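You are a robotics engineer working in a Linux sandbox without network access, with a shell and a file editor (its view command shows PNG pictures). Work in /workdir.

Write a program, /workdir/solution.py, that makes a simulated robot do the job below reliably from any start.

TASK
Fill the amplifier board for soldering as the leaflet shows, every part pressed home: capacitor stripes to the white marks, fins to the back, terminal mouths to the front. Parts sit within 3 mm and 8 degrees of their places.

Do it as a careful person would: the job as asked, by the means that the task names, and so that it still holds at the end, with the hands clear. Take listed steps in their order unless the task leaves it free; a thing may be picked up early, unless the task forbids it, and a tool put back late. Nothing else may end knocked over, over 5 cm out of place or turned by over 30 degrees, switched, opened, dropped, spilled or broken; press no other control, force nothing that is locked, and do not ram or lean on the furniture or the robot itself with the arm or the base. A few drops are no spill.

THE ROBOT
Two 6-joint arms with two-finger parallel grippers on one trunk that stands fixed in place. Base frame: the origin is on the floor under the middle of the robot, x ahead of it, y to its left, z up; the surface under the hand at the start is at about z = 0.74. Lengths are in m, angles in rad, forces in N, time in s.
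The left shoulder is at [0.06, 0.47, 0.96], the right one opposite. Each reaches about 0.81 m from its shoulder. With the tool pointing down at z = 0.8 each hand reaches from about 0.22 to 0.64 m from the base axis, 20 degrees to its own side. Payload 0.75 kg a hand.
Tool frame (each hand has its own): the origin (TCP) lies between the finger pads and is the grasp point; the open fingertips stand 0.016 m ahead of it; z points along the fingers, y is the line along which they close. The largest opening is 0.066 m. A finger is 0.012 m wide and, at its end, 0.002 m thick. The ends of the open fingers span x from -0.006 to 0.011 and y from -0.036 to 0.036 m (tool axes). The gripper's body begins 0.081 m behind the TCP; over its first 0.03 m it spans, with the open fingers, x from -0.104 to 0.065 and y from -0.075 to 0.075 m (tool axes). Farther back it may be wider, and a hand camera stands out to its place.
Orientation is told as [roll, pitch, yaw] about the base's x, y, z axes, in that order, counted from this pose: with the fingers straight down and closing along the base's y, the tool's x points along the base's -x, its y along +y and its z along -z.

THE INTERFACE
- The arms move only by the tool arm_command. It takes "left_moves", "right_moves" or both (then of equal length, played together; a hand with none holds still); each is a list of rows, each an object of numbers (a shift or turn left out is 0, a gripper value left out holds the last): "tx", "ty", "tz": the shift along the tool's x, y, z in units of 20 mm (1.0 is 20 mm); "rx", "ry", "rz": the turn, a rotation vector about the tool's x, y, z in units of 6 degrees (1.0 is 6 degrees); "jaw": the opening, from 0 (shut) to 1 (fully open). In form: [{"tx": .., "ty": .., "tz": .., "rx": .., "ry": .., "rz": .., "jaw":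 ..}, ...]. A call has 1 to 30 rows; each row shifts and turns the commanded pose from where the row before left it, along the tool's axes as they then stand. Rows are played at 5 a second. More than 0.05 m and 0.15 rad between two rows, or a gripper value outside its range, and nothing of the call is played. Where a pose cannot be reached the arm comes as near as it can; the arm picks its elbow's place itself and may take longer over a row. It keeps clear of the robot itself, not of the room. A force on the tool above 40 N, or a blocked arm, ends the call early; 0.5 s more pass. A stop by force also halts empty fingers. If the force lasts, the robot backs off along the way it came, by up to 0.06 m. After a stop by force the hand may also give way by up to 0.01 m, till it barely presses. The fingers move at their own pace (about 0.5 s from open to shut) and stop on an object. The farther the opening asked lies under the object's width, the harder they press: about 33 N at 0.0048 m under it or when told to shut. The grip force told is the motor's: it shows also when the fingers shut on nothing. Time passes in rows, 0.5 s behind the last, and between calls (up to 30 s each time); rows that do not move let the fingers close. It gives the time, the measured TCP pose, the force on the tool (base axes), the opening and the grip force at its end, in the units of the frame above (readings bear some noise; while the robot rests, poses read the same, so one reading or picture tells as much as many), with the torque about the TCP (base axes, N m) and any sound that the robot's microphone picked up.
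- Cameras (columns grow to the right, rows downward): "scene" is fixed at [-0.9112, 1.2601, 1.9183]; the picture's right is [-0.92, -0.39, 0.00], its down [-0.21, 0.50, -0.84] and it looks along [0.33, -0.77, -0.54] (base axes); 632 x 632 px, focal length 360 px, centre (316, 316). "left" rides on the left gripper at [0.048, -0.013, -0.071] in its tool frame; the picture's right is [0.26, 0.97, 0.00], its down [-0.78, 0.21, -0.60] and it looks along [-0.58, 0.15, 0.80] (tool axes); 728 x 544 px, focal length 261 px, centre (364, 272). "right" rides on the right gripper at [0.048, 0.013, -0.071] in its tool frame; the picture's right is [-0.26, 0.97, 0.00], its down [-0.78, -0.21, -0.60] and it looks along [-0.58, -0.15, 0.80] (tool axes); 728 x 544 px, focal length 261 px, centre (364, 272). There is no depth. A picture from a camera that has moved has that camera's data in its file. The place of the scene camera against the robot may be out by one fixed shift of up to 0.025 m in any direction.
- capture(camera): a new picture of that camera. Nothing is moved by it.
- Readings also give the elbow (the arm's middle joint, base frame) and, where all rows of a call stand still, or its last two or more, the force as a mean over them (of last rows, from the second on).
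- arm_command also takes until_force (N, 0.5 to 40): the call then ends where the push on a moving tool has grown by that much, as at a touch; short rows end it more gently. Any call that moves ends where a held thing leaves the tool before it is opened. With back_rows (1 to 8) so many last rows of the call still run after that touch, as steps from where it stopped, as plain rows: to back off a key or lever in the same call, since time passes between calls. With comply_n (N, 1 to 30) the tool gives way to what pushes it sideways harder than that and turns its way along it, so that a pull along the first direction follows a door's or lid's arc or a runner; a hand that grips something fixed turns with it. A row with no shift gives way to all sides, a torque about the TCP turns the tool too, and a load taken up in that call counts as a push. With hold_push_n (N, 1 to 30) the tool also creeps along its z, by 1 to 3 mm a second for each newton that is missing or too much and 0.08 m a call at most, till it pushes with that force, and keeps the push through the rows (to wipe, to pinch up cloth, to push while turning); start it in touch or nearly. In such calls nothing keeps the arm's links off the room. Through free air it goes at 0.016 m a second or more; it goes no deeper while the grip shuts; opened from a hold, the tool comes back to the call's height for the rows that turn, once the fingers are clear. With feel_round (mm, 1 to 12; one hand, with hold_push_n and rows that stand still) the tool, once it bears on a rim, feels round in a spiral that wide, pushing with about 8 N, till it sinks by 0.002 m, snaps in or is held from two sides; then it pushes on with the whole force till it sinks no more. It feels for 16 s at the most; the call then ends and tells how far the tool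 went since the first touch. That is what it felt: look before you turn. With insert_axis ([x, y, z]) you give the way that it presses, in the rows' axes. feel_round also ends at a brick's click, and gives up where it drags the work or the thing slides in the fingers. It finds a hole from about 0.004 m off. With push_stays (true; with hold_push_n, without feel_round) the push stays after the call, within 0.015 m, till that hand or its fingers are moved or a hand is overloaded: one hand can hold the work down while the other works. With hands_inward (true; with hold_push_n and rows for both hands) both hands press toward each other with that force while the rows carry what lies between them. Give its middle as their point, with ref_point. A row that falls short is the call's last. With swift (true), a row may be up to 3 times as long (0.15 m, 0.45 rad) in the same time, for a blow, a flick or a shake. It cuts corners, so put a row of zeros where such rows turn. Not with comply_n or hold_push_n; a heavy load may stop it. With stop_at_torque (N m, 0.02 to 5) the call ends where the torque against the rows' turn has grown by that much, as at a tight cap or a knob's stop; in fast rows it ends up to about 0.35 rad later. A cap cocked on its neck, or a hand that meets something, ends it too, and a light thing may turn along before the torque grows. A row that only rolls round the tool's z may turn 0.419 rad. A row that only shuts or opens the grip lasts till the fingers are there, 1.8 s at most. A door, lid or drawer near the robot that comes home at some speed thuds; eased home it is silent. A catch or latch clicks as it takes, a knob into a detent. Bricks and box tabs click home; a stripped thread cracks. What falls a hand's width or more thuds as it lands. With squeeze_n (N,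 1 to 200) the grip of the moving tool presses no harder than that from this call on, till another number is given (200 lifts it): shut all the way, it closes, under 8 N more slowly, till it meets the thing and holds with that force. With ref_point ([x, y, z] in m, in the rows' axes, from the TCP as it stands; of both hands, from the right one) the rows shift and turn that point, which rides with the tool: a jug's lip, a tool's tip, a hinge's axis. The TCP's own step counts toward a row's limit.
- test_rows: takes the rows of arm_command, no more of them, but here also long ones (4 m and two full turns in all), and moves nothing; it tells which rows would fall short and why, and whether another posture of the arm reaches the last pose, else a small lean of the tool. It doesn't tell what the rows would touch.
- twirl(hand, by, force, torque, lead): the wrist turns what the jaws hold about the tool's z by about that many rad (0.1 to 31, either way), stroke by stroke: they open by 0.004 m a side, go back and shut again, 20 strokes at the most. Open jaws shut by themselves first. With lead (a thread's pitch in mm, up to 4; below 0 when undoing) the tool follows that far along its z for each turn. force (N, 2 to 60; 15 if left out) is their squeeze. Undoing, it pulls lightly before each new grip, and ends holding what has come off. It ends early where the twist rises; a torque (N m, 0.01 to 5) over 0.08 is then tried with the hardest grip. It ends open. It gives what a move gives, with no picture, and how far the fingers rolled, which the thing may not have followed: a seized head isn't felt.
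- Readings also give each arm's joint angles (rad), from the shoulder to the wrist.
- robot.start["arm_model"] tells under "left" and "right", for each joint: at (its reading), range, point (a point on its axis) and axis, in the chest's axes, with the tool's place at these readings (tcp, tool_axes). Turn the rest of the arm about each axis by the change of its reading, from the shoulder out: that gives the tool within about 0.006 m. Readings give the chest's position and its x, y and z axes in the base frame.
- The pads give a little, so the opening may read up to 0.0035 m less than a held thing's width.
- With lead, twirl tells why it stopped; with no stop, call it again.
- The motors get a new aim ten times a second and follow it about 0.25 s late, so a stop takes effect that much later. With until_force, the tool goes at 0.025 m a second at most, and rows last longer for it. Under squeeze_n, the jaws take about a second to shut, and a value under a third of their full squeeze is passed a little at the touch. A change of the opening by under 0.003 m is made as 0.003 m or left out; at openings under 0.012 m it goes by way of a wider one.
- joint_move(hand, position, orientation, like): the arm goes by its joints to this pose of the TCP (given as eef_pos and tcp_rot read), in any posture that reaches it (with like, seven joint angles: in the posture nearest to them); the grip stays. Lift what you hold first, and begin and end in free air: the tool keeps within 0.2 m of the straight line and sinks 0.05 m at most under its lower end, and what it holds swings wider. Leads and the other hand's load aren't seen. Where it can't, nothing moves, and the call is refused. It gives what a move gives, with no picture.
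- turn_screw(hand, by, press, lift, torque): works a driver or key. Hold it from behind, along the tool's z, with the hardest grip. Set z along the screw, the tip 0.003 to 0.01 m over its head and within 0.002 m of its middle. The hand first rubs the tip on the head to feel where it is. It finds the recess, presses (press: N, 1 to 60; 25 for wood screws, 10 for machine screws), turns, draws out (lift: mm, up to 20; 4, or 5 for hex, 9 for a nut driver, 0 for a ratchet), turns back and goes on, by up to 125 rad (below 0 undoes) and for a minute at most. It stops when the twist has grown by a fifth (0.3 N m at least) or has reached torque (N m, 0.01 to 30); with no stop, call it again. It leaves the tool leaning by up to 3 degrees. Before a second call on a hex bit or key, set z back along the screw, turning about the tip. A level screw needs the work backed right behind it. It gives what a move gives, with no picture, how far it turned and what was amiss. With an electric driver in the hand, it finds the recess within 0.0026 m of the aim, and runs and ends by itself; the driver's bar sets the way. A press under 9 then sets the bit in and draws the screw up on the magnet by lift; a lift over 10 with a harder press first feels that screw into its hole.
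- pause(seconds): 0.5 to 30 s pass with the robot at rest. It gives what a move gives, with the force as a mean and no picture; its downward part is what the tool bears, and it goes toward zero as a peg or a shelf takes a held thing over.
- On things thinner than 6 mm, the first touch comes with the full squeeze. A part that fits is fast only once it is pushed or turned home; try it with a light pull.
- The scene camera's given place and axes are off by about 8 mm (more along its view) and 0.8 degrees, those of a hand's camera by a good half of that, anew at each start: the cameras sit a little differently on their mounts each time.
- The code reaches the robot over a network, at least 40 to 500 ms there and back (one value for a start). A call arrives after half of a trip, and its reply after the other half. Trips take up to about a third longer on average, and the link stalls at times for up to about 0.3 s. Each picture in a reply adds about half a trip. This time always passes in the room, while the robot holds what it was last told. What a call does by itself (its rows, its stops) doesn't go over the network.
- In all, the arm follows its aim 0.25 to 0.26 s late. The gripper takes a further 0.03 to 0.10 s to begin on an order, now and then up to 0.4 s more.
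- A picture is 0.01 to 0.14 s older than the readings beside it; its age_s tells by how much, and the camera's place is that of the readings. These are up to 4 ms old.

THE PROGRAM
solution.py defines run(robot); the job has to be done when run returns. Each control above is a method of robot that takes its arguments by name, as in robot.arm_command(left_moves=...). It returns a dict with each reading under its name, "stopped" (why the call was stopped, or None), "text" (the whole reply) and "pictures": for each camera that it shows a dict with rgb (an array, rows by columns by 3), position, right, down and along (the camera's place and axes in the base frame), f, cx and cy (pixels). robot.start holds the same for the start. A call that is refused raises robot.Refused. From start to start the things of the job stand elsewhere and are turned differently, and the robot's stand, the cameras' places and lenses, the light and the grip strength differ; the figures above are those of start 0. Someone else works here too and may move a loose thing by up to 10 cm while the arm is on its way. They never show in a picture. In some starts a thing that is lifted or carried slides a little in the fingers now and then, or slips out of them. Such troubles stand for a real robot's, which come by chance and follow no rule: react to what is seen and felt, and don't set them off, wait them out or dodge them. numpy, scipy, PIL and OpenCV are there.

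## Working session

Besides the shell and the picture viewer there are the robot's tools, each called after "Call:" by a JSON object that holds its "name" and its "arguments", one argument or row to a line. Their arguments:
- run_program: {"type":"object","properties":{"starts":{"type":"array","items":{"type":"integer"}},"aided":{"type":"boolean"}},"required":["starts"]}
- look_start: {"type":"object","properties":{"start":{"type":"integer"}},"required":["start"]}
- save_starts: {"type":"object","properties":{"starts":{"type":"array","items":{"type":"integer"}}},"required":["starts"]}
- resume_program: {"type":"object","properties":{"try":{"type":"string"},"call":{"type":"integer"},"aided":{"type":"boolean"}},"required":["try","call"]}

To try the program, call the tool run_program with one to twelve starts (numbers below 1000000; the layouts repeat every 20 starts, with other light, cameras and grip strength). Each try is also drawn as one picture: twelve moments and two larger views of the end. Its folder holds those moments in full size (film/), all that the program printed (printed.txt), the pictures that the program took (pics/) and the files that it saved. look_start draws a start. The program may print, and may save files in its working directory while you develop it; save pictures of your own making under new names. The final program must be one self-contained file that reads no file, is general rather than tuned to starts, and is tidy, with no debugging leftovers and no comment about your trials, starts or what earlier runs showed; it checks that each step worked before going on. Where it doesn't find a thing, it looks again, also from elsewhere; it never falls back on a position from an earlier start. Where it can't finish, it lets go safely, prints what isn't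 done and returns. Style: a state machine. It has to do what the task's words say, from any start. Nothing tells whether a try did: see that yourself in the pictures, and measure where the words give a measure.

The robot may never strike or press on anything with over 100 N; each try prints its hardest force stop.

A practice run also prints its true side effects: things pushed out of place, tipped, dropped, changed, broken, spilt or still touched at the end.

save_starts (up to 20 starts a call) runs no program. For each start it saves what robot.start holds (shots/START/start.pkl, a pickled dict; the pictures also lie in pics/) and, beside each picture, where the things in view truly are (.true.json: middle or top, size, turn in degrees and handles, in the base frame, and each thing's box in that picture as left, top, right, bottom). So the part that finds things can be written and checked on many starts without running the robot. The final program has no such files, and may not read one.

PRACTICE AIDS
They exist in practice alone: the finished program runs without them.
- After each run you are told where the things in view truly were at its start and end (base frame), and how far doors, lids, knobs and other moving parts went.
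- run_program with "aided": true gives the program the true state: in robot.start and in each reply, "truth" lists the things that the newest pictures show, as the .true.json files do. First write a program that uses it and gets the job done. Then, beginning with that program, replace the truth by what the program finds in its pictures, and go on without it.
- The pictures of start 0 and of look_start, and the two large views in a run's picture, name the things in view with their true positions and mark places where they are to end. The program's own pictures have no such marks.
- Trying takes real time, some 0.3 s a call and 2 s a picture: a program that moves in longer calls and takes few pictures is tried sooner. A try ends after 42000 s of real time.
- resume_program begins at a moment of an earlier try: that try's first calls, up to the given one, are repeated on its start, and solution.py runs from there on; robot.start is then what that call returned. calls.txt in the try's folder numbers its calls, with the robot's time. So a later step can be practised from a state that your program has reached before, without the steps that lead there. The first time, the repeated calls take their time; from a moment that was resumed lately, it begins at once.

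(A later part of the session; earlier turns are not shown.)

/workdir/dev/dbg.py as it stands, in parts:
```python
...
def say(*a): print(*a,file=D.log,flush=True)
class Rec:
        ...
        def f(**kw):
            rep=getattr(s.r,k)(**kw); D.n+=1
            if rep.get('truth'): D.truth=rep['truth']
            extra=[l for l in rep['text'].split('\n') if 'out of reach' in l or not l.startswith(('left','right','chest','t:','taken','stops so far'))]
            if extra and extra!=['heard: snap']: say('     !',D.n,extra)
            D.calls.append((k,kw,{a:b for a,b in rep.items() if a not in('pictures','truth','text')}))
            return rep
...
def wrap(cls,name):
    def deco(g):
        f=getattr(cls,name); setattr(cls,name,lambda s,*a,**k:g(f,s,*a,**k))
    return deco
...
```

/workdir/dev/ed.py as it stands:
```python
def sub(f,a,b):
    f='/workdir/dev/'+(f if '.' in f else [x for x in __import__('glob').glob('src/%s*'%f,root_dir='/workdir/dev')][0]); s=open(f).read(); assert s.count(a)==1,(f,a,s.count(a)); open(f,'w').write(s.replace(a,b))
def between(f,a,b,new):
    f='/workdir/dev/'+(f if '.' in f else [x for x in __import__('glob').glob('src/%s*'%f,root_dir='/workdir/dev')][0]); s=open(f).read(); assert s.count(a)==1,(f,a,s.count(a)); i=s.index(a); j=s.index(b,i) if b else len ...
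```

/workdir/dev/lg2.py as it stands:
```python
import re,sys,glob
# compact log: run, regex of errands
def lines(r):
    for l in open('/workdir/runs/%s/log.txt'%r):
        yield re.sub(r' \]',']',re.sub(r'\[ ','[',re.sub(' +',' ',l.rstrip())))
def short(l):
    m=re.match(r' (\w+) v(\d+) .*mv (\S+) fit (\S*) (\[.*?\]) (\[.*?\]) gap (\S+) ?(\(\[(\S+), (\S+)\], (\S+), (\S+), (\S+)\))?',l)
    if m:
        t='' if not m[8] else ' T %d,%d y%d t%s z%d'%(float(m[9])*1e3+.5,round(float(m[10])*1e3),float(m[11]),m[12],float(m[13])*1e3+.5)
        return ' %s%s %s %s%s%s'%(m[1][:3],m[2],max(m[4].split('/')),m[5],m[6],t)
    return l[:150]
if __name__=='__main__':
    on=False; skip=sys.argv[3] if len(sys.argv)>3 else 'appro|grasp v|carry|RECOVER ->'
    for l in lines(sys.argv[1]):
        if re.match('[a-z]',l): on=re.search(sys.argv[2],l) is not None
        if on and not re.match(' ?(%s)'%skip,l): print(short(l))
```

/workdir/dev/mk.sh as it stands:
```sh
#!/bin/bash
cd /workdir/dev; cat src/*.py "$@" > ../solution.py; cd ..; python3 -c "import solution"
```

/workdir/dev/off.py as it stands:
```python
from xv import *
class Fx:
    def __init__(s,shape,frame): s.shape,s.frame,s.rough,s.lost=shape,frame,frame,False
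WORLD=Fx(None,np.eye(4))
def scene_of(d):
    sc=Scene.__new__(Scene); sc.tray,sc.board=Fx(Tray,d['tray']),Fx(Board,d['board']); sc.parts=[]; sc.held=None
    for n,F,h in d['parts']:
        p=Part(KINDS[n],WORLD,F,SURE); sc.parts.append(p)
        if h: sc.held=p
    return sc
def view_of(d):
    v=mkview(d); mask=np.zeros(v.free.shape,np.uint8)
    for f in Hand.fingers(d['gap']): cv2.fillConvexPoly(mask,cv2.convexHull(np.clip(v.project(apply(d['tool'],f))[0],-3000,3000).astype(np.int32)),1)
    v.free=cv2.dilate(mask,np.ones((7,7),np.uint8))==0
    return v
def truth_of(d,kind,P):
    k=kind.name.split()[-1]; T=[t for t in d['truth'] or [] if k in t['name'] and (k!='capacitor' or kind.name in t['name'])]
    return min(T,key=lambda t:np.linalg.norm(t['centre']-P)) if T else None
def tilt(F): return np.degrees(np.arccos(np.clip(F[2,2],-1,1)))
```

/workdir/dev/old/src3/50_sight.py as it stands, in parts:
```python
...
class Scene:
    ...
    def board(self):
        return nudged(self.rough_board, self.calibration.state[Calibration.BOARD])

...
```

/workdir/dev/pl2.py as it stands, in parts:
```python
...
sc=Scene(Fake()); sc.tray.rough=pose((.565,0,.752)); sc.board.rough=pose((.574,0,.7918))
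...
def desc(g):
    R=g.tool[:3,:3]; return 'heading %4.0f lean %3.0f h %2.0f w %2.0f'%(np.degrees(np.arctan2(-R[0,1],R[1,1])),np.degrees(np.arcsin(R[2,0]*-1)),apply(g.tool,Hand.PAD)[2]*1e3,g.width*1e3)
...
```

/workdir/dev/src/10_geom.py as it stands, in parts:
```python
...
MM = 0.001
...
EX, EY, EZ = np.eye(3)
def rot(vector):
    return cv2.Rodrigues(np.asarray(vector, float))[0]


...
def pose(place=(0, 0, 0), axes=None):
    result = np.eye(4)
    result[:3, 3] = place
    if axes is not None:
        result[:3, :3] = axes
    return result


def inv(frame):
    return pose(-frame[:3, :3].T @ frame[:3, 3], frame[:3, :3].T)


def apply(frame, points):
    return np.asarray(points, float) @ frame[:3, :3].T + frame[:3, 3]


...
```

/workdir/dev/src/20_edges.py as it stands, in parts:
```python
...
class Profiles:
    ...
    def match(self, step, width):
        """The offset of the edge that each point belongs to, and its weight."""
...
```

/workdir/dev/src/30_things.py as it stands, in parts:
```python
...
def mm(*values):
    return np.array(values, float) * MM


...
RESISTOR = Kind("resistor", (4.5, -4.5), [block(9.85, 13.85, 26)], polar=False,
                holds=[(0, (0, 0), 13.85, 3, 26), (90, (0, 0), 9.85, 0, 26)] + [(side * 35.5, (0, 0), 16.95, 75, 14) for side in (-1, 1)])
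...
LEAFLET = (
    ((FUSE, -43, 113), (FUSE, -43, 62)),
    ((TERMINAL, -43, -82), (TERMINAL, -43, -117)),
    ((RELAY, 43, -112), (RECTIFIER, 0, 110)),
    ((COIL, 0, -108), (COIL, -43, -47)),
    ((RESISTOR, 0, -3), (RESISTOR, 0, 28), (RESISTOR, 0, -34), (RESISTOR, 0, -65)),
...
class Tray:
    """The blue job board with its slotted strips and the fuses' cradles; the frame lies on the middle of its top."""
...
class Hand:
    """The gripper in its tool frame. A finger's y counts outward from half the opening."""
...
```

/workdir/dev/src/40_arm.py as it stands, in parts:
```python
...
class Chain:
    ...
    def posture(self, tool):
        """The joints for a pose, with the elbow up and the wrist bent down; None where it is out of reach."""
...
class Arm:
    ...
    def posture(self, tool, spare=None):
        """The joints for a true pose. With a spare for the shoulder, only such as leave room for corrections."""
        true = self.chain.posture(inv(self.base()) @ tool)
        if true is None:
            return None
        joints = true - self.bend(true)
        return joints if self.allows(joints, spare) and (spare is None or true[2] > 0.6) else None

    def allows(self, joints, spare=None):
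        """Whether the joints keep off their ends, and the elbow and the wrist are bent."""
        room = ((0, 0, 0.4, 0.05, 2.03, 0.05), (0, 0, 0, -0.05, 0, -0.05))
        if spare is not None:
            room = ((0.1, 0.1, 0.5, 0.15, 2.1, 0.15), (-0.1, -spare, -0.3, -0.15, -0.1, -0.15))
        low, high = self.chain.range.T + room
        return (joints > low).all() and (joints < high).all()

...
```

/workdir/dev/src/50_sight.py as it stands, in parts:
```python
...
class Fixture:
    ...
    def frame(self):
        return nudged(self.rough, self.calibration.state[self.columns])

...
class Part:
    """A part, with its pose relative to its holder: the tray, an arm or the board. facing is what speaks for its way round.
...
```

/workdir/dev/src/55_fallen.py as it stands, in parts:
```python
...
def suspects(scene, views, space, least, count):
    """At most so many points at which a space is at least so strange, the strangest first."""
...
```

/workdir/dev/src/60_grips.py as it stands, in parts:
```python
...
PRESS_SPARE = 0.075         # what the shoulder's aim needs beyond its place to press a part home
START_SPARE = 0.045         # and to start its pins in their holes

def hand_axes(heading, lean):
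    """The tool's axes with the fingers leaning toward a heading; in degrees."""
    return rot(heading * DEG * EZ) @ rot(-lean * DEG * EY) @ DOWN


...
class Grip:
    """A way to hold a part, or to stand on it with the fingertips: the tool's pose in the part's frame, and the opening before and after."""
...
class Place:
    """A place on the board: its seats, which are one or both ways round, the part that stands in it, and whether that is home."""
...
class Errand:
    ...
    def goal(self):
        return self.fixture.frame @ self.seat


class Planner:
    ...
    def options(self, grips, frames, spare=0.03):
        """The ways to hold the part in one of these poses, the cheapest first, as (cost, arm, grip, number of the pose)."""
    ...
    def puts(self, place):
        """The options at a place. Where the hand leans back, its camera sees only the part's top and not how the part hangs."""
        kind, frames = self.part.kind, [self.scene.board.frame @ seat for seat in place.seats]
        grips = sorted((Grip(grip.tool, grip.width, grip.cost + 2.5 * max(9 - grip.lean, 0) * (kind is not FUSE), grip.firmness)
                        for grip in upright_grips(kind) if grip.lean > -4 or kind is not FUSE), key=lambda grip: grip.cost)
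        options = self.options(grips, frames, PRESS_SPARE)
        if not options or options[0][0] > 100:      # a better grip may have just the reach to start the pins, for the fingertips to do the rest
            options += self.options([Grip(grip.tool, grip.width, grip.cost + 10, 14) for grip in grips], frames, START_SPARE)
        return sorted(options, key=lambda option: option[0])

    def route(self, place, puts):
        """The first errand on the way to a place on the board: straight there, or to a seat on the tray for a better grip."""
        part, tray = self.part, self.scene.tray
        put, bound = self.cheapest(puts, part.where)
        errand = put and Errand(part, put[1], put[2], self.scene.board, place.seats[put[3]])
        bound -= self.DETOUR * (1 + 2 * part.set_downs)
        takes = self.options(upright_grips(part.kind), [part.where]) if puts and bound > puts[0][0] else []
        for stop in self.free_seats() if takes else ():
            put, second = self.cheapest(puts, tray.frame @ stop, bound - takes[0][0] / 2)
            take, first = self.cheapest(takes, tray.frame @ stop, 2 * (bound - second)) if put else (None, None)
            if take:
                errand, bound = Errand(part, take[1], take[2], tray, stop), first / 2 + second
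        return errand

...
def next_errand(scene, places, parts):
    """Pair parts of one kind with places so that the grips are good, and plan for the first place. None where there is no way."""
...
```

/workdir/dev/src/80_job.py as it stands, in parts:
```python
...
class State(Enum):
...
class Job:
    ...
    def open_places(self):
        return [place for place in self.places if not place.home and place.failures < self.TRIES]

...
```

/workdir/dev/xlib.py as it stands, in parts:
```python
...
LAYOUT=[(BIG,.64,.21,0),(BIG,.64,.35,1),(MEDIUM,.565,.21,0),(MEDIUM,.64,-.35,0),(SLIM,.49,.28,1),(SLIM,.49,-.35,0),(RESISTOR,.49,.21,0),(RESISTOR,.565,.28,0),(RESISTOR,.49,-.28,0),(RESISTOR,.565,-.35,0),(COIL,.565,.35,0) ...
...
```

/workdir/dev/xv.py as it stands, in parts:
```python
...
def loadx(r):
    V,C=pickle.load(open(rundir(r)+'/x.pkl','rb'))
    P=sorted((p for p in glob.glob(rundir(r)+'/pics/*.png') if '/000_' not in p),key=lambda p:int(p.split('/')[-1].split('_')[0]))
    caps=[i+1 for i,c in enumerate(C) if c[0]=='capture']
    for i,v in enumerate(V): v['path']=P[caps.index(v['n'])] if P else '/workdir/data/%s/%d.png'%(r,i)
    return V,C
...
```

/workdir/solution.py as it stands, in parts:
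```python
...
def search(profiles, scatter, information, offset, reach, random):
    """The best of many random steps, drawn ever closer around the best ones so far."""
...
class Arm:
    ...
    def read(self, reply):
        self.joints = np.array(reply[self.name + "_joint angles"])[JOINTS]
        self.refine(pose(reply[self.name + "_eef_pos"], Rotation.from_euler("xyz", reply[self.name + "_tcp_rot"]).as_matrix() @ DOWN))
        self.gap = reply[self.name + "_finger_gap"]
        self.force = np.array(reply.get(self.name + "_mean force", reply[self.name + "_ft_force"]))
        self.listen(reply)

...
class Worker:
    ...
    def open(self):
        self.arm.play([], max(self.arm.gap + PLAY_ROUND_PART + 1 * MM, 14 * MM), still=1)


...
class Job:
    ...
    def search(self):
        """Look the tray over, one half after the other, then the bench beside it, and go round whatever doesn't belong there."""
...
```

```bash
cd /workdir/dev && cat > /tmp/e.py <<'EOF'
from ed import *
between('60','        options = self.options(grips, frames, PRESS_SPARE)','    def route(self','''        options = []
        for cost, arm, grip, number in self.options(grips, frames, START_SPARE):
            lack = PRESS_SPARE - arm.spare(frames[number] @ grip.tool)
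            if lack > 0:        # the grip can only start the pins, and the fingertips will do the rest
                cost, grip = cost + 20 + 450 * lack, Grip(grip.tool, grip.width, firmness=14)
            options.append((cost, arm, grip, number))
        return sorted(options, key=lambda option: option[0])

''')
sub('60','START_SPARE = 0.045 ','START_SPARE = 0.038 ')
sub('40','''    def allows(self, joints, spare=None):
''','''    def spare(self, tool):
        """How far the shoulder is from its end at a true pose."""
        return self.chain.range[1, 1] - self.posture(tool)[1]

    def allows(self, joints, spare=None):
''')
EOF
PYTHONPATH=. python3 /tmp/e.py; cat > hook_res.py <<'EOF'
@wrap(Job,'choose')
def _(f,s):
    if len(s.places)==20:
        s.places=[p for p in s.places if p.kind is RESISTOR]
        for arm in s.scene.arms:
            g=pose(mm(0,-3,21),hand_axes(0,57))@pose(-Hand.PAD); q=arm.posture(s.scene.board.frame@g); say('spare',arm.name,None if q is None else round(1.22-q[1],3))
    return f(s) if s.places[0] in s.open_places() else State.FINISH
EOF
./mk.sh dbg.py hook_res.py; cat > pl5.py <<'EOF'
from pl2 import *
done=[(k,x,y) for st in LEAFLET[:4] for k,x,y in st]
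for dy in (6,0,-3,-6,-9,-12):
    sc.tray.rough=pose((.565,dy*MM,.752)); sc.board.rough=pose((.574,dy*MM,.7918))
    sc.parts=[Part(k,sc.tray,pose((x,y+dy*MM,.7645),rot(EZ*np.pi*f))) for k,x,y,f in LAYOUT if k not in [k for k,_,_ in done]]+[Part(k,sc.board,sc.board.frame@Place(k,x,y).seats[0]) for k,x,y in done]
    t=time.time(); e=next_errand(sc,[Place(*p) for p in LEAFLET[4]],[p for p in sc.parts if p.kind is RESISTOR])
    print(dy,'%.3f'%sc.arms[0].spare(sc.board.frame@pose(mm(0,-3,21),hand_axes(0,57))@pose(-Hand.PAD)),e.arm.name,desc(e.grip),e.grip.firmness,e.fixture is sc.board,'%.3f'%e.arm.spare(e.goal@e.grip.tool),round(time.time()-t))
EOF
./py pl5.py
```

```text
6 0.102 left heading   -0 lean  54 h 13 w 14 26 True 0.083 3
0 0.075 left heading   -0 lean  57 h 21 w 14 14 True 0.075 5
-3 0.060 left heading   -0 lean  57 h 21 w 14 14 True 0.060 6
-6 0.045 left heading   -0 lean  60 h 21 w 14 14 True 0.047 6
-9 0.029 left heading  -36 lean  33 h 13 w 17 14 True 0.091 6
-12 0.011 left heading  -90 lean  -0 h  9 w 10 26 False 0.399 6
```

Call:
{"name": "run_program", "arguments": {
  "starts": [328,332,312,224,225,4]
}}

```text
start 328: the program ran to its end; ended at 144 s after 84 calls; force stops 0; side effects: none; picture: runs/035_start328/film.png
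truly, at the start (base frame, m): big capacitor middle [0.64, 0.21, 0.782], turned -90.0 degrees; big capacitor middle [0.64, 0.35, 0.782], turned 90.0 degrees; medium capacitor middle [0.565, 0.21, 0.777], turned -90.0 degrees; medium capacitor middle [0.64, -0.35, 0.777], turned -90.0 degrees; slim capacitor middle [0.49, 0.28, 0.773], turned 90.0 degrees; slim capacitor middle [0.49, -0.35, 0.773], turned -90.0 degrees; cement resistor middle [0.49, 0.21, 0.774], turned -90.0 degrees; cement resistor middle [0.565, 0.28, 0.774], turned -90.0 degrees; cement resistor middle [0.49, -0.28, 0.774], turned -90.0 degrees; cement resistor middle [0.565, -0.35, 0.774], turned -90.0 degrees; copper coil middle [0.565, 0.35, 0.772], turned -90.0 degrees; copper coil middle [0.565, -0.21, 0.772], turned -90.0 degrees; finned transistor middle [0.645, 0.28, 0.777], turned -90.0 degrees; finned transistor middle [0.645, -0.21, 0.777], turned -90.0 degrees; speaker relay middle [0.64, -0.28, 0.774], turned 90.0 degrees; bridge rectifier middle [0.49, 0.35, 0.772], turned -90.0 degrees
truly, at the end (base frame, m): big capacitor middle [0.64, 0.21, 0.782], turned -90.0 degrees; medium capacitor middle [0.64, -0.35, 0.777], turned -90.0 degrees; slim capacitor middle [0.49, -0.35, 0.773], turned -90.0 degrees; cement resistor middle [0.574, -0.003, 0.802], turned -90.0 degrees; cement resistor middle [0.565, -0.35, 0.774], turned -90.0 degrees; finned transistor middle [0.645, 0.28, 0.777], turned -90.0 degrees; finned transistor middle [0.645, -0.21, 0.777], turned -90.0 degrees; bridge rectifier middle [0.49, 0.35, 0.772], turned -90.0 degrees; terminal block middle [0.49, -0.21, 0.771], turned -90.0 degrees; cartridge fuse middle [0.459, -0.045, 0.764], turned -90.0 degrees
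Not pressed home: resistor, resistor, resistor.
calls 84 time 202

start 332: the program ran to its end; ended at 164 s after 82 calls; force stops 0; side effects: none; picture: runs/035_start332/film.png
truly, at the start (base frame, m): big capacitor middle [0.64, 0.21, 0.782], turned -90.0 degrees; big capacitor middle [0.64, 0.35, 0.782], turned 90.0 degrees; medium capacitor middle [0.565, 0.21, 0.777], turned -90.0 degrees; medium capacitor middle [0.64, -0.35, 0.777], turned -90.0 degrees; slim capacitor middle [0.49, 0.28, 0.773], turned 90.0 degrees; cement resistor middle [0.49, 0.21, 0.774], turned -90.0 degrees; cement resistor middle [0.565, 0.28, 0.774], turned -90.0 degrees; cement resistor middle [0.49, -0.28, 0.774], turned -90.0 degrees; cement resistor middle [0.565, -0.35, 0.774], turned -90.0 degrees; copper coil middle [0.565, 0.35, 0.772], turned -90.0 degrees; copper coil middle [0.565, -0.21, 0.772], turned -90.0 degrees; finned transistor middle [0.645, 0.28, 0.777], turned -90.0 degrees; finned transistor middle [0.645, -0.21, 0.777], turned -90.0 degrees; speaker relay middle [0.64, -0.28, 0.774], turned 90.0 degrees; terminal block middle [0.49, -0.21, 0.771], turned -90.0 degrees; terminal block middle [0.565, -0.28, 0.771], turned 90.0 degrees
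truly, at the end (base frame, m): big capacitor middle [0.64, 0.21, 0.782], turned -90.0 degrees; big capacitor middle [0.64, 0.35, 0.782], turned 90.0 degrees; medium capacitor middle [0.64, -0.35, 0.777], turned -90.0 degrees; slim capacitor middle [0.49, -0.35, 0.773], turned -90.0 degrees; cement resistor middle [0.574, -0.003, 0.802], turned -90.0 degrees; cement resistor middle [0.565, -0.35, 0.774], turned -90.0 degrees; finned transistor middle [0.645, 0.28, 0.777], turned -90.0 degrees; finned transistor middle [0.645, -0.21, 0.777], turned -90.0 degrees; speaker relay middle [0.64, -0.28, 0.774], turned 90.0 degrees; terminal block middle [0.49, -0.21, 0.771], turned -90.0 degrees; terminal block middle [0.565, -0.28, 0.771], turned 90.0 degrees
Not pressed home: resistor, resistor, resistor.
calls 82 time 203

start 312: the program ran to its end; ended at 147 s after 90 calls; force stops 0; side effects: none; picture: runs/035_start312/film.png
truly, at the start (base frame, m): big capacitor middle [0.64, 0.21, 0.782], turned -90.0 degrees; big capacitor middle [0.64, 0.35, 0.782], turned 90.0 degrees; medium capacitor middle [0.565, 0.21, 0.777], turned -90.0 degrees; medium capacitor middle [0.64, -0.35, 0.777], turned -90.0 degrees; slim capacitor middle [0.49, 0.28, 0.773], turned 90.0 degrees; cement resistor middle [0.49, 0.21, 0.774], turned -90.0 degrees; cement resistor middle [0.565, 0.28, 0.774], turned -90.0 degrees; cement resistor middle [0.49, -0.28, 0.774], turned -90.0 degrees; copper coil middle [0.565, 0.35, 0.772], turned -90.0 degrees; copper coil middle [0.565, -0.21, 0.772], turned -90.0 degrees; finned transistor middle [0.645, 0.28, 0.777], turned -90.0 degrees; finned transistor middle [0.645, -0.21, 0.777], turned -90.0 degrees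; speaker relay middle [0.64, -0.28, 0.774], turned 90.0 degrees; bridge rectifier middle [0.49, 0.35, 0.772], turned -90.0 degrees; terminal block middle [0.49, -0.21, 0.771], turned -90.0 degrees; terminal block middle [0.565, -0.28, 0.771], turned 90.0 degrees
truly, at the end (base frame, m): big capacitor middle [0.64, 0.21, 0.782], turned -90.0 degrees; big capacitor middle [0.64, 0.35, 0.782], turned 90.0 degrees; medium capacitor middle [0.64, -0.35, 0.777], turned -90.0 degrees; slim capacitor middle [0.49, -0.35, 0.773], turned -90.0 degrees; cement resistor middle [0.574, -0.003, 0.802], turned -90.0 degrees; cement resistor middle [0.565, -0.35, 0.774], turned -90.0 degrees; finned transistor middle [0.645, 0.28, 0.777], turned -90.0 degrees; speaker relay middle [0.64, -0.28, 0.774], turned 90.0 degrees; terminal block middle [0.49, -0.21, 0.771], turned -90.0 degrees; cartridge fuse middle [0.459, -0.045, 0.764], turned -90.0 degrees
Not pressed home: resistor, resistor, resistor.
calls 90 time 201

start 224: the program ran to its end; ended at 162 s after 99 calls; force stops 0; side effects: none; picture: runs/035_start224/film.png
truly, at the start (base frame, m): big capacitor middle [0.64, 0.21, 0.782], turned -90.0 degrees; big capacitor middle [0.64, 0.35, 0.782], turned 90.0 degrees; medium capacitor middle [0.565, 0.21, 0.777], turned -90.0 degrees; medium capacitor middle [0.64, -0.35, 0.777], turned -90.0 degrees; slim capacitor middle [0.49, 0.28, 0.773], turned 90.0 degrees; cement resistor middle [0.49, 0.21, 0.774], turned -90.0 degrees; cement resistor middle [0.565, 0.28, 0.774], turned -90.0 degrees; cement resistor middle [0.49, -0.28, 0.774], turned -90.0 degrees; copper coil middle [0.565, 0.35, 0.772], turned -90.0 degrees; copper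 coil middle [0.565, -0.21, 0.772], turned -90.0 degrees; finned transistor middle [0.645, 0.28, 0.777], turned -90.0 degrees; finned transistor middle [0.645, -0.21, 0.777], turned -90.0 degrees; speaker relay middle [0.64, -0.28, 0.774], turned 90.0 degrees; bridge rectifier middle [0.49, 0.35, 0.772], turned -90.0 degrees; terminal block middle [0.49, -0.21, 0.771], turned -90.0 degrees; terminal block middle [0.565, -0.28, 0.771], turned 90.0 degrees
truly, at the end (base frame, m): big capacitor middle [0.64, 0.21, 0.782], turned -90.0 degrees; big capacitor middle [0.64, 0.35, 0.782], turned 90.0 degrees; medium capacitor middle [0.565, 0.21, 0.777], turned -90.0 degrees; medium capacitor middle [0.64, -0.35, 0.777], turned -90.0 degrees; slim capacitor middle [0.49, -0.35, 0.773], turned -90.0 degrees; cement resistor middle [0.574, -0.003, 0.802], turned -90.0 degrees; cement resistor middle [0.565, -0.35, 0.774], turned -90.0 degrees; finned transistor middle [0.645, 0.28, 0.777], turned -90.0 degrees; finned transistor middle [0.645, -0.21, 0.777], turned -90.0 degrees; speaker relay middle [0.64, -0.28, 0.774], turned 90.0 degrees; bridge rectifier middle [0.49, 0.35, 0.772], turned -90.0 degrees; terminal block middle [0.49, -0.21, 0.771], turned -90.0 degrees; cartridge fuse middle [0.459, -0.045, 0.764], turned -90.0 degrees
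Not pressed home: resistor, resistor, resistor.
calls 99 time 245

start 225: the program ran to its end; ended at 145 s after 87 calls; force stops 0; side effects: none; picture: runs/035_start225/film.png
truly, at the start (base frame, m): big capacitor middle [0.64, 0.21, 0.782], turned -90.0 degrees; big capacitor middle [0.64, 0.35, 0.782], turned 90.0 degrees; medium capacitor middle [0.565, 0.21, 0.777], turned -90.0 degrees; medium capacitor middle [0.64, -0.35, 0.777], turned -90.0 degrees; slim capacitor middle [0.49, 0.28, 0.773], turned 90.0 degrees; cement resistor middle [0.49, 0.21, 0.774], turned -90.0 degrees; cement resistor middle [0.565, 0.28, 0.774], turned -90.0 degrees; cement resistor middle [0.49, -0.28, 0.774], turned -90.0 degrees; copper coil middle [0.565, 0.35, 0.772], turned -90.0 degrees; copper coil middle [0.565, -0.21, 0.772], turned -90.0 degrees; finned transistor middle [0.645, 0.28, 0.777], turned -90.0 degrees; finned transistor middle [0.645, -0.21, 0.777], turned -90.0 degrees; speaker relay middle [0.64, -0.28, 0.774], turned 90.0 degrees; bridge rectifier middle [0.49, 0.35, 0.772], turned -90.0 degrees; terminal block middle [0.49, -0.21, 0.771], turned -90.0 degrees; terminal block middle [0.565, -0.28, 0.771], turned 90.0 degrees
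truly, at the end (base frame, m): big capacitor middle [0.64, 0.21, 0.782], turned -90.0 degrees; big capacitor middle [0.64, 0.35, 0.782], turned 90.0 degrees; medium capacitor middle [0.64, -0.35, 0.777], turned -90.0 degrees; slim capacitor middle [0.49, -0.35, 0.773], turned -90.0 degrees; cement resistor middle [0.574, -0.003, 0.802], turned -90.0 degrees; cement resistor middle [0.49, -0.28, 0.774], turned -90.0 degrees; cement resistor middle [0.565, -0.35, 0.774], turned -90.0 degrees; finned transistor middle [0.645, 0.28, 0.777], turned -90.0 degrees; finned transistor middle [0.645, -0.21, 0.777], turned -90.0 degrees; speaker relay middle [0.64, -0.28, 0.774], turned 90.0 degrees; terminal block middle [0.49, -0.21, 0.771], turned -90.0 degrees; cartridge fuse middle [0.459, -0.045, 0.764], turned -90.0 degrees
Not pressed home: resistor, resistor, resistor.
calls 87 time 200

start 4: the program ran to its end; ended at 152 s after 84 calls; force stops 0; side effects: none; picture: runs/035_start4/film.png
truly, at the start (base frame, m): big capacitor middle [0.64, 0.21, 0.782], turned -90.0 degrees; big capacitor middle [0.64, 0.35, 0.782], turned 90.0 degrees; medium capacitor middle [0.565, 0.21, 0.777], turned -90.0 degrees; medium capacitor middle [0.64, -0.35, 0.777], turned -90.0 degrees; slim capacitor middle [0.49, 0.28, 0.773], turned 90.0 degrees; cement resistor middle [0.49, 0.21, 0.774], turned -90.0 degrees; cement resistor middle [0.565, 0.28, 0.774], turned -90.0 degrees; cement resistor middle [0.49, -0.28, 0.774], turned -90.0 degrees; copper coil middle [0.565, 0.35, 0.772], turned -90.0 degrees; copper coil middle [0.565, -0.21, 0.772], turned -90.0 degrees; finned transistor middle [0.645, 0.28, 0.777], turned -90.0 degrees; finned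 transistor middle [0.645, -0.21, 0.777], turned -90.0 degrees; speaker relay middle [0.64, -0.28, 0.774], turned 90.0 degrees; bridge rectifier middle [0.49, 0.35, 0.772], turned -90.0 degrees; terminal block middle [0.49, -0.21, 0.771], turned -90.0 degrees; terminal block middle [0.565, -0.28, 0.771], turned 90.0 degrees
truly, at the end (base frame, m): big capacitor middle [0.64, 0.21, 0.782], turned -90.0 degrees; big capacitor middle [0.64, 0.35, 0.782], turned 90.0 degrees; medium capacitor middle [0.565, 0.21, 0.777], turned -90.0 degrees; medium capacitor middle [0.64, -0.35, 0.777], turned -90.0 degrees; slim capacitor middle [0.49, -0.35, 0.773], turned -90.0 degrees; cement resistor middle [0.574, -0.002, 0.802], turned -90.0 degrees; cement resistor middle [0.565, 0.28, 0.774], turned -90.0 degrees; cement resistor middle [0.565, -0.35, 0.774], turned -90.0 degrees; copper coil middle [0.565, 0.35, 0.772], turned -90.0 degrees; finned transistor middle [0.645, 0.28, 0.777], turned -90.0 degrees; finned transistor middle [0.645, -0.21, 0.777], turned -90.0 degrees; speaker relay middle [0.64, -0.28, 0.774], turned 90.0 degrees; bridge rectifier middle [0.49, 0.35, 0.772], turned -90.0 degrees; terminal block middle [0.49, -0.21, 0.771], turned -90.0 degrees; cartridge fuse middle [0.459, -0.045, 0.764], turned -90.0 degrees
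Not pressed home: resistor, resistor, resistor.
calls 84 time 215
```

```bash
cd /workdir/dev && for r in $(ls ../runs | grep 035_); do echo -n "${r:9} "; grep -h ^spare ../runs/$r/log.txt | awk '{printf "%s ",$3}';  ./py lg2.py $r "resistor .0. -3\.\]" | grep -E "^resistor|land|inse |push h|TROU|!" | sed -E 's/resistor [^ ]+ [^ ]+ [^ ]+ [^ ]+ //; s/ call .*//; s/land \[[^]]*\] calls ([0-9]+).*/L\1/; s/:[-0-9.]+,[-0-9.]+,/:/g' | tr '\n' ' '; echo; done
```

```text
224 0.058 0.095 left hd -0 ln 60 h 21 -> board  L19  inse 5:3.4(8) 10:-0.8(14)S 
225 0.065 0.088 left hd -0 ln 57 h 21 -> board  L5  inse 5:4.4(8) 10:-0.3(15)S 
312 0.055 0.119 left hd -0 ln 60 h 21 -> board  L11  inse 5:4.8(10) 10:-0.5(14)S 
328 0.042 0.114 left hd -0 ln 60 h 21 -> board  L5  inse 5:5.3(8) 10:-0.1(14)S 
332 0.054 0.119 left hd -0 ln 60 h 21 -> board  L2  inse 5:6.0(9) 10:3.4(13) 14:-0.1(21)S 
4 0.058 0.097 left hd -0 ln 60 h 21 -> board  L4  inse 5:5.7(9) 10:0.0(13)S 
```

```bash
cd /workdir/dev && cat > st7.py <<'EOF'
import re,os,collections,sys
from lg2 import lines
S=collections.defaultdict(list)
for r in sorted(os.listdir('/workdir/runs')):
    if not os.path.exists('/workdir/runs/%s/log.txt'%r) or r[:3] not in sys.argv[1:]: continue
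    cur=None
    for l in lines(r):
        m=re.match(r'(\w+)[a-z ]* \[(\S+) (\S+)\] \[.*?\] (\w+) hd (\S+) ln (\S+) h (\S+) -> board',l)
        if re.match('[a-z]',l): cur=None
        if m: cur=[]; S[(m[1][:5],round(float(m[2])),round(float(m[3])),m[4][0],0 if m[1] in('coil','slim','medium','big') else int(m[5]))].append(cur)
        if cur is None: continue
        if l.startswith(' inse '): cur.append('S' if l.endswith('S') else 'p' if float(l.split()[-1].split(',')[2].split('(')[0])<3.4 else 'x')
        if l.startswith(' push hd'): cur.append('P' if l.endswith('S') else 'q')
        if l.startswith(' TROUBLE'): cur.append('T')
for k,v in S.items(): print(*k,'|',' '.join('%s:%d'%x for x in collections.Counter(''.join(c) for c in v).most_common()))
EOF
./py st7.py 029 030 031 032
```

```text
fuse -43 113 l -90 | S:22 xqTqT:5 xqT:5 pP:3 qS:3 p:2 pqTqT:2 T:2 xxxqTqT:1 xP:1 pqT:1 qpqT:1
fuse -43 62 l -90 | S:21 pP:5 qS:5 xxxxxxT:3 pqT:3 pxxxxxT:2 xxpP:1 ppppqTqT:1 xxxT:1 pqTqT:1 xqTqT:1 xpP:1 T:1 qpqT:1 qxqqpP:1
termi -43 -82 r 90 | S:3
termi -43 -117 r 90 | S:23 T:1 xS:1
relay 43 -112 r 0 | S:20 xS:2 xxS:2
recti 0 110 l -90 | S:23 xxxS:1
coil 0 -108 r 0 | S:18 xS:3 pP:2 xp:1 pT:1 T:1
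coil -43 -47 l 0 | S:15 xS:3 p:2 pP:1 xxP:1 xxS:1 xT:1 xxxxS:1
resis 0 -3 l 0 | S:17 pP:2 xS:2
resis 0 28 l 0 | S:24 T:5 TT:1
resis 0 -34 r 0 | S:20 xS:2 T:1
resis 0 -65 r 0 | S:21 xS:2
slim 0 62 l 0 | S:22 xS:2
slim -43 -15 r 0 | S:21 xS:3
mediu 43 23 r 0 | S:7 T:3 xS:1 xxS:1
mediu -43 18 l 0 | S:8 xS:1
trans 41 -20 r 41 | S:21 pS:2 xxT:1 :1 pTT:1
trans 41 -64 r 0 | S:23 T:2 pT:1
big 43 66 l 0 | S:22 xS:1
big 43 113 l 0 | S:18 xS:4 xxS:1
termi -43 -82 r 0 | S:19 xxS:1 xS:1
mediu 43 23 l 0 | S:12 xS:3 T:1
mediu -43 18 r 0 | S:11 xS:2 T:2 xxxxxxT:1 xxS:1
termi -43 -117 r 0 | T:3
resis 0 -3 l -36 | S:2 pP:1 xT:1
resis 0 -34 r -90 | S:2
resis 0 -65 r 90 | S:1
```

```bash
cd /workdir/dev && ./py st7.py 032 | grep -v '| S:[0-9]*$'; cat ../runs/032_*/printed.txt | grep -v -E '^(calls|All)' | sort | uniq -c; ./py fu.py 032 | cut -c1-200 | head -30
```

```text
fuse -43 113 l -90 | S:9 pP:2 p:1
fuse -43 62 l -90 | S:10 pqT:3 pP:2
termi -43 -82 r 0 | S:10 xxS:1 xS:1
termi -43 -117 r 90 | S:11 xS:1
relay 43 -112 r 0 | S:10 xxS:2
coil 0 -108 r 0 | S:8 pP:2 xS:2
coil -43 -47 l 0 | S:7 xS:3 xT:1 p:1 xxxxS:1
resis 0 -3 l 0 | S:8 pP:1 xS:1
resis 0 28 l 0 | S:12 T:2
resis 0 -34 r 0 | S:10 xS:1
resis 0 -65 r 0 | S:11 xS:1
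slim 0 62 l 0 | S:11 xS:1
mediu 43 23 r 0 | S:5 xxS:1
mediu -43 18 l 0 | S:5 xS:1
trans 41 -20 r 41 | S:10 pS:2 pTT:1
trans 41 -64 r 0 | S:12 T:2
big 43 66 l 0 | S:11 xS:1
big 43 113 l 0 | S:9 xS:2 xxS:1
mediu 43 23 l 0 | S:4 xS:2
mediu -43 18 r 0 | S:5 xxS:1
resis 0 -3 l -36 | pP:1 xT:1 S:1
      1 approach: the relay isn't where it was
      1 carry: the resistor is held so that the hand has no room at its seat
      1 carry: the transistor is held so that the hand has no room at its seat
      1 grasp: the fingers don't hold the relay as planned
      1 grasp: the resistor is held so that the hand has no room at its seat
      2 grasp: the transistor is held so that the hand has no room at its seat
      1 insert: a pose is out of reach
      1 insert: the coil is held so that the hand has no room at its seat
      1 insert: the resistor isn't seen between the fingers
      3 push: the fuse isn't home
      2 set_down: the relay is held so that the hand has no room at its seat
323
   l12 ~1.0/1.7,-1.4 |3.4>-1.6@14S
   l21 ~1.1/1.7,-1.3 |2.3>-0.9@14S   others [10. 14. 18.]
324
   l12 ~1.9/1.7,-0.8 |3.8>-2.8@18 t1,1 s-1
   l18 ~0.7/1.7,-1.8 |3.2>-3.5@22S   others [10. 14. 19.]
325
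   l9 ~2.1/1.7,-2.6 |3.4>-0.5@10S
   l18 ~1.4/1.7,-2.3 |1.4>-1.6@14S   others [10. 14. 18.]
326
   l9 ~1.0/1.7,-3.2 |2.3>-0.2@14S
   l21 ~0.9/1.7,-0.8 |2.0>-1.3@14S   others [10. 14. 22.]
327
   l9 ~1.9/1.7,-1.3 |1.3>-1.0@14S
   l18 ~1.2/1.7,-2.0 |2.2>-0.7@22 t-0,0 s-6 |P-3.0>-3.0@5S   others [10. 14. 18.]
328
   l12 ~1.0/1.7,-2.3 |2.0>-1.4@10S
   l18 ~-0.5/1.7,-2.4 |3.1>-4.0@22 t0,5 s-8 |P0.4>-0.1@26 t0,5 s-7
   l21 ~0.4/1.7,-0.9 |4.2>-1.2@14S   others [10. 14. 22.]
329
   l6 ~2.2/1.7,-2.6 |1.2>-0.4@22 t-0,3 s-6 |P-1.9>-3.5@10S
   l21 ~2.0/1.7,-1.2 |3.0>-1.7@14S   others [10. 14. 18.]
330
   l9 ~1.9/1.7,-0.7 |3.9>-4.6@22S
   l18 ~1.1/1.7,-1.6 |1.3>-0.8@10S   others [10. 14. 22.]
331
   l6 ~1.0/1.7,-1.8 |2.0>-2.4@14S
   l18 ~1.6/1.7,-1.4 |2.5>-1.5@18S   others [10. 14. 22.]
332
   l12 ~0.2/1.7,-1.5 |3.3>-1.9@14S
```

```bash
cd /workdir/dev && cat > t20.py <<'EOF'
from off import *
import time
for r,a,b,side,true in (('033_start341',28,39,None,'-212,384'),('033_start342',28,39,None,'-'),('033_start342',75,83,1,'-15,-671'),('033_start342',163,171,1,'-33,-691'),('033_start341',160,168,1,'-211,-661'),('033_start340',125,133,1,'87,-607'),('033_start341',82,90,0,'-')):
    V,C=loadx(r); sc=scene_of(V[b-1]); views=[view_of(V[i]) for i in range(a,b)]; t=time.time()
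    P=suspects(sc,views,*((Tray.over_apron,.1,3) if side is None else (Tray.over_outskirts[side],.03,7)))
    print(r[-3:],true,'|',' '.join('%d,%d,%d'%tuple(np.rint(apply(inv(sc.tray.frame),p)*1e3)) for p in P),round(time.time()-t,1))
EOF
./py t20.py
```

```text
341 -212,384 | -170,465,-7 1.8
342 - |  1.7
342 -15,-671 | 70,-625,8 95,-660,-7 -135,-535,-7 -180,-530,-7 -20,-670,-7 -225,-510,8 0.5
342 -33,-691 | 75,-625,8 95,-660,-7 -135,-535,-7 -180,-530,-7 -225,-510,8 -20,-670,-7 0.5
341 -211,-661 | 75,-630,8 100,-660,-7 -180,-530,-2 -230,-510,8 40,-605,-7 -130,-535,-7 -210,-650,8 0.5
340 87,-607 | 90,-630,-7 55,-615,8 100,-670,-7 -180,-530,-7 -230,-510,8 105,-595,8 0.5
341 - | 235,595,-7 -210,380,-7 0.5
```

```bash
cd /workdir/dev && ./mk.sh && cd .. && python3 - <<'EOF'
import ast,re,collections
s=open('solution.py').read(); t=ast.parse(s)
words=collections.Counter(re.findall(r'\w+',s))
names=set()
for n in ast.walk(t):
    if isinstance(n,(ast.FunctionDef,ast.ClassDef)): names.add(n.name)
    if isinstance(n,ast.Name) and isinstance(n.ctx,ast.Store): names.add(n.id)
    if isinstance(n,ast.Attribute) and isinstance(n.ctx,ast.Store): names.add(n.attr)
    if isinstance(n,ast.alias): names.add(n.asname or n.name)
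print('once',[n for n in names if words[n]==1])
for f in ast.walk(t):
    if isinstance(f,ast.FunctionDef):
        loads={n.id for n in ast.walk(f) if isinstance(n,ast.Name) and isinstance(n.ctx,ast.Load)}
        st={n.id for n in ast.walk(f) if isinstance(n,ast.Name) and isinstance(n.ctx,ast.Store)}|{a.arg for a in f.args.args}
        u=st-loads-{'_','self','cls'}
        if u: print(f.name,u)
L=s.split('\n'); print(len(L),[sum(len(l)>k for l in L) for k in (120,130,140,150,160)])
print([l.strip()[:90] for l in L if re.search(r'open\(|pickle|truth|debug|trial|TODO|print\(',l)])
EOF
head -14 solution.py
```

```text
once ['inspect', 'stock', 'release', 'recover', 'examine', 'finish', 'insert', 'choose', 'set_down', 'grasp', 'approach', 'lay_down']
outline {'eye'}
press {'tool'}
2414 [165, 89, 40, 12, 3]
['def open(self):', 'print(f"{state.name.lower()}: {trouble}")', 'print(f"Not pressed home: {\', \'.join(left)}." if left else "All parts are pressed home.")', 'worker.open()', 'worker.open()', 'worker.open()']
"""Fill the amplifier board as the leaflet shows."""
from enum import Enum, auto
from functools import lru_cache, partial
from itertools import product

import cv2
import numpy as np
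from scipy import ndimage
from scipy.optimize import linear_sum_assignment
from scipy.spatial import ConvexHull
from scipy.spatial.transform import Rotation

# ---------------------------------------------------------------- geometry
```

```bash
cd /workdir/dev && awk 'length>140{print FILENAME":"FNR":"$0}' src/*.py | sed 's/^src\/\(..\)[a-z_]*.py/\1/'
```

```text
20:37:    rows[:, 0:3], rows[:, 3:6], rows[:, 6:9], rows[:, 9:12], rows[:, 12] = points, along, inward, np.divide(mix, max(np.linalg.norm(mix), 1)), kind
20:114:        beyond = np.c_[np.hypot(*(points - self.axis)[:, :2].T) - self.radius, np.maximum(self.bottom - points[:, 2], points[:, 2] - self.top)]
30:86:                  (outward, segment((outward * radius + 2 * EZ) * MM, (outward * radius + (height - 1) * EZ) * MM, inward, STEP, bright, FINE)),
30:106:FUSE = Kind("fuse", (), [Roll(4.95, 9.6, 18.8, 5), Roll(4.95, -18.8, -9.6, 5), Roll(4.75, -9.6, 9.6, 5)], polar=False, holds=[(90, (0, 0), 9.5, 0, 22)])
30:122:                  holds=[(0, (4.5, 0), 23.8, 3, 26), (90, (5.55, 0), 16.1, 0, 26)] + [(side * 41, (6.6, -side), 25.3, 15, 18) for side in (-1, 1)],
30:123:                  looks=[PACKAGE, Box((2.3, -11.9, 0), (4.8, 11.9, 31.85))] + [Box((4.8, y - 0.85, 0), (13.6, y + 0.85, 31.85)) for y in np.linspace(-11.1, 11.1, 5)])
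30:155:        rows = [rectangle(centre + mm(9.05, 0, 0), mm(10.2, 27.5), STEP, WHITE), segment(centre + mm(-4.3, -13.3, 0), centre + mm(-4.3, 13.3, 0), EX, LINE, WHITE)]
30:206:                      + [segment(mm(x + a * 1.42, side * 186, 12.5), mm(x + a * 1.42, side * 374, 12.5), a * EX, STEP, (1, 0.5, 0.5), 3 * MM)
30:217:    FINGER = np.array([(-1.5, 0, 15.5), (6.5, 0.3, 17), (-1.5, 2, 15.5), (6.5, 2.2, 17), (-23.5, 6, -45), (-26, 7, -54), (-22, 7.5, -59), (17.6, 7.8, -59),
30:241:                                  np.multiply(inward, (1, side, 1)), STEP, MUCH_DARKER, MM) for start, end, inward in cls.LINES for side in (-1, 1)])
40:331:        count = int(np.ceil(max(np.linalg.norm(step[:3]) / 0.035, np.abs(goal - start).max() / 0.12, np.linalg.norm(step[3:]) / 0.12, 1e-9)))
50:18:    excess = (green - np.maximum(red, blue) - 0.02, blue - np.maximum(red, green) - 0.02, np.minimum(red - green - 0.04, blue - green + 0.065))
50:27:    maps = (np.vstack([tints(view.colours(view.project(plane)[0])), np.ones((1, len(xs), len(ys)))]) * view.usable(plane)).astype(np.float32)
50:148:        fit = max((fit_pose([view], outline, np.eye(4), covariance, start=nudged(np.eye(4), step)) for step in steps), key=lambda each: each.evidence)
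50:154:            self.calibration.learn(Sighting(predict, noise, fit.frame @ predicted, np.linalg.inv(fit.covariance) - known, known @ difference(fit.frame, np.eye(4))))
50:273:        found += [self.scan(views, mm(x, side * y, Tray.TOP), PINNED) for x in Tray.ROWS for y in np.arange(Tray.SLOT[0] + 11, Tray.SLOT[1], 14)]
55:21:                                  (board, Board.solids, UNKNOWN), (board, [Board.face], GREEN), (board, Board.holder[1:] + Board.clips, UNKNOWN)):
55:42:    The outskirts of the bench count only in a search far out. Other things lie there, so a pixel ought to look like most of those around it.
55:50:            usual = shades(cv2.medianBlur(view.rgb.astype(np.uint8), 151))[pixels] if surface == OUTSKIRTS else np.median(seen, axis=0)[None]
55:107:        if merits[i] > max(0.7 * merits.max(), 0) and all(np.trace(frame[:3, :3].T @ other[:3, :3]) < 1 + 2 * np.cos(30 * DEG) for other in poses):
60:30:    """A way to hold a part, or to stand on it with the fingertips: the tool's pose in the part's frame, and the opening before and after."""
60:64:    holds = [(rot(heading * DEG * EZ), mm(*middle, 0) + height * EZ, width * MM, min(cost, 15)) for heading, middle, width, cost, _ in kind.holds
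60:66:    holds.append((np.eye(3), kind.middle, high[1] - low[1], 15) if kind is FUSE else (rot(90 * DEG * EX), (low + high) / 2 * EZ, high[2] - low[2], 45))
60:72:            grips += [Grip(pose(pad + lift * MM * up, axes) @ pose(-Hand.PAD), width, cost + 0.2 * slant + 0.7 * skew + 4 * lift, opening=width + 6 * MM)
60:89:    grips = [Grip(pose(kind.top, hand_axes(heading, lean)) @ pose(-Hand.TIP), gap, lean + 15 * abs(np.sin(heading * DEG)) + 2 * (14 - gap / MM), opening=gap)
60:118:        self.landings, self.aim, self.drag = 0, None, np.zeros(3)      # the pose that the part is pressed to, and how far it is dragged meanwhile
60:198:        """The poses in which the part can be laid on a strip with this grip, first those in the middle row. A slot keeps a round part from rolling."""
60:240:            return self.room(arm, grip, frame) + 3 * MM * (self.cost(arm, grip, frame) < np.inf) - 0.02 * np.linalg.norm((frame - self.part.where)[:3, 3])
60:292:    costs = 200 * distances ** 2 + [[min(planner.cheapest(options, planner.part.where)[1], 150) for planner in planners] for options in puts]
70:41:        if np.linalg.norm(self.miss(goal, Hand.PAD)) > 15 * MM and not arm.touches():       # the robot's aim has parted from the one kept here
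70:81:        if not any(self.visit(np.eye(4), (x, side * y, BENCH + 0.26), side * heading, 25) and self.scene.survey(self.arm) for x, y, heading in lookouts):
70:233:        overhang, tall = (0, 1) if feet is None else (np.clip(0, min((feet - start) @ ahead), max((feet - start) @ ahead)), (start - feet[0])[2])
70:273:        """Push a part whose top leans aside with the fingertips, which are to end at this pose, until done() holds. Returns the last force."""
80:129:        for arm, lookouts, space, least, count in ((near, self.OVER_TRAY, Tray.over_apron, 0.1, 3), (far, self.OVER_TRAY, Tray.over_apron, 0.03, 3),
80:318:        if not errand.arm.snapped() and (beyond > 2.2 * MM or beyond < -0.75 * MM and errand.landings < 2):     # over the stop, or stuck short of it
80:330:        gave_way = worker.press(errand.aim, [force for force in self.GRIP_FORCES if force <= errand.grip.firmness], errand.drag, arm.snapped)
80:333:            part.give(arm, raised(part.where, max(1 * MM - (inv(errand.goal) @ part.where)[2, 3], 0)))     # the fingers may have slid down on it
80:385:            part.give(board, raised(goal, np.clip((inv(goal) @ part.where)[2, 3], 0, part.kind.depth)))        # the fingers will set it upright
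80:387:        force = worker.push(goal @ grip.tool, self.PUSH_FORCES, (apply(part.where, part.kind.top) - apply(goal, part.kind.top)) * (1, 1, 0), arm.snapped)
80:453:            if part and not (scene.spot(scene.nearest_views(views, part.where), part, place.doubt) and place.height_of(part.relative) < 2.5 * MM):
```

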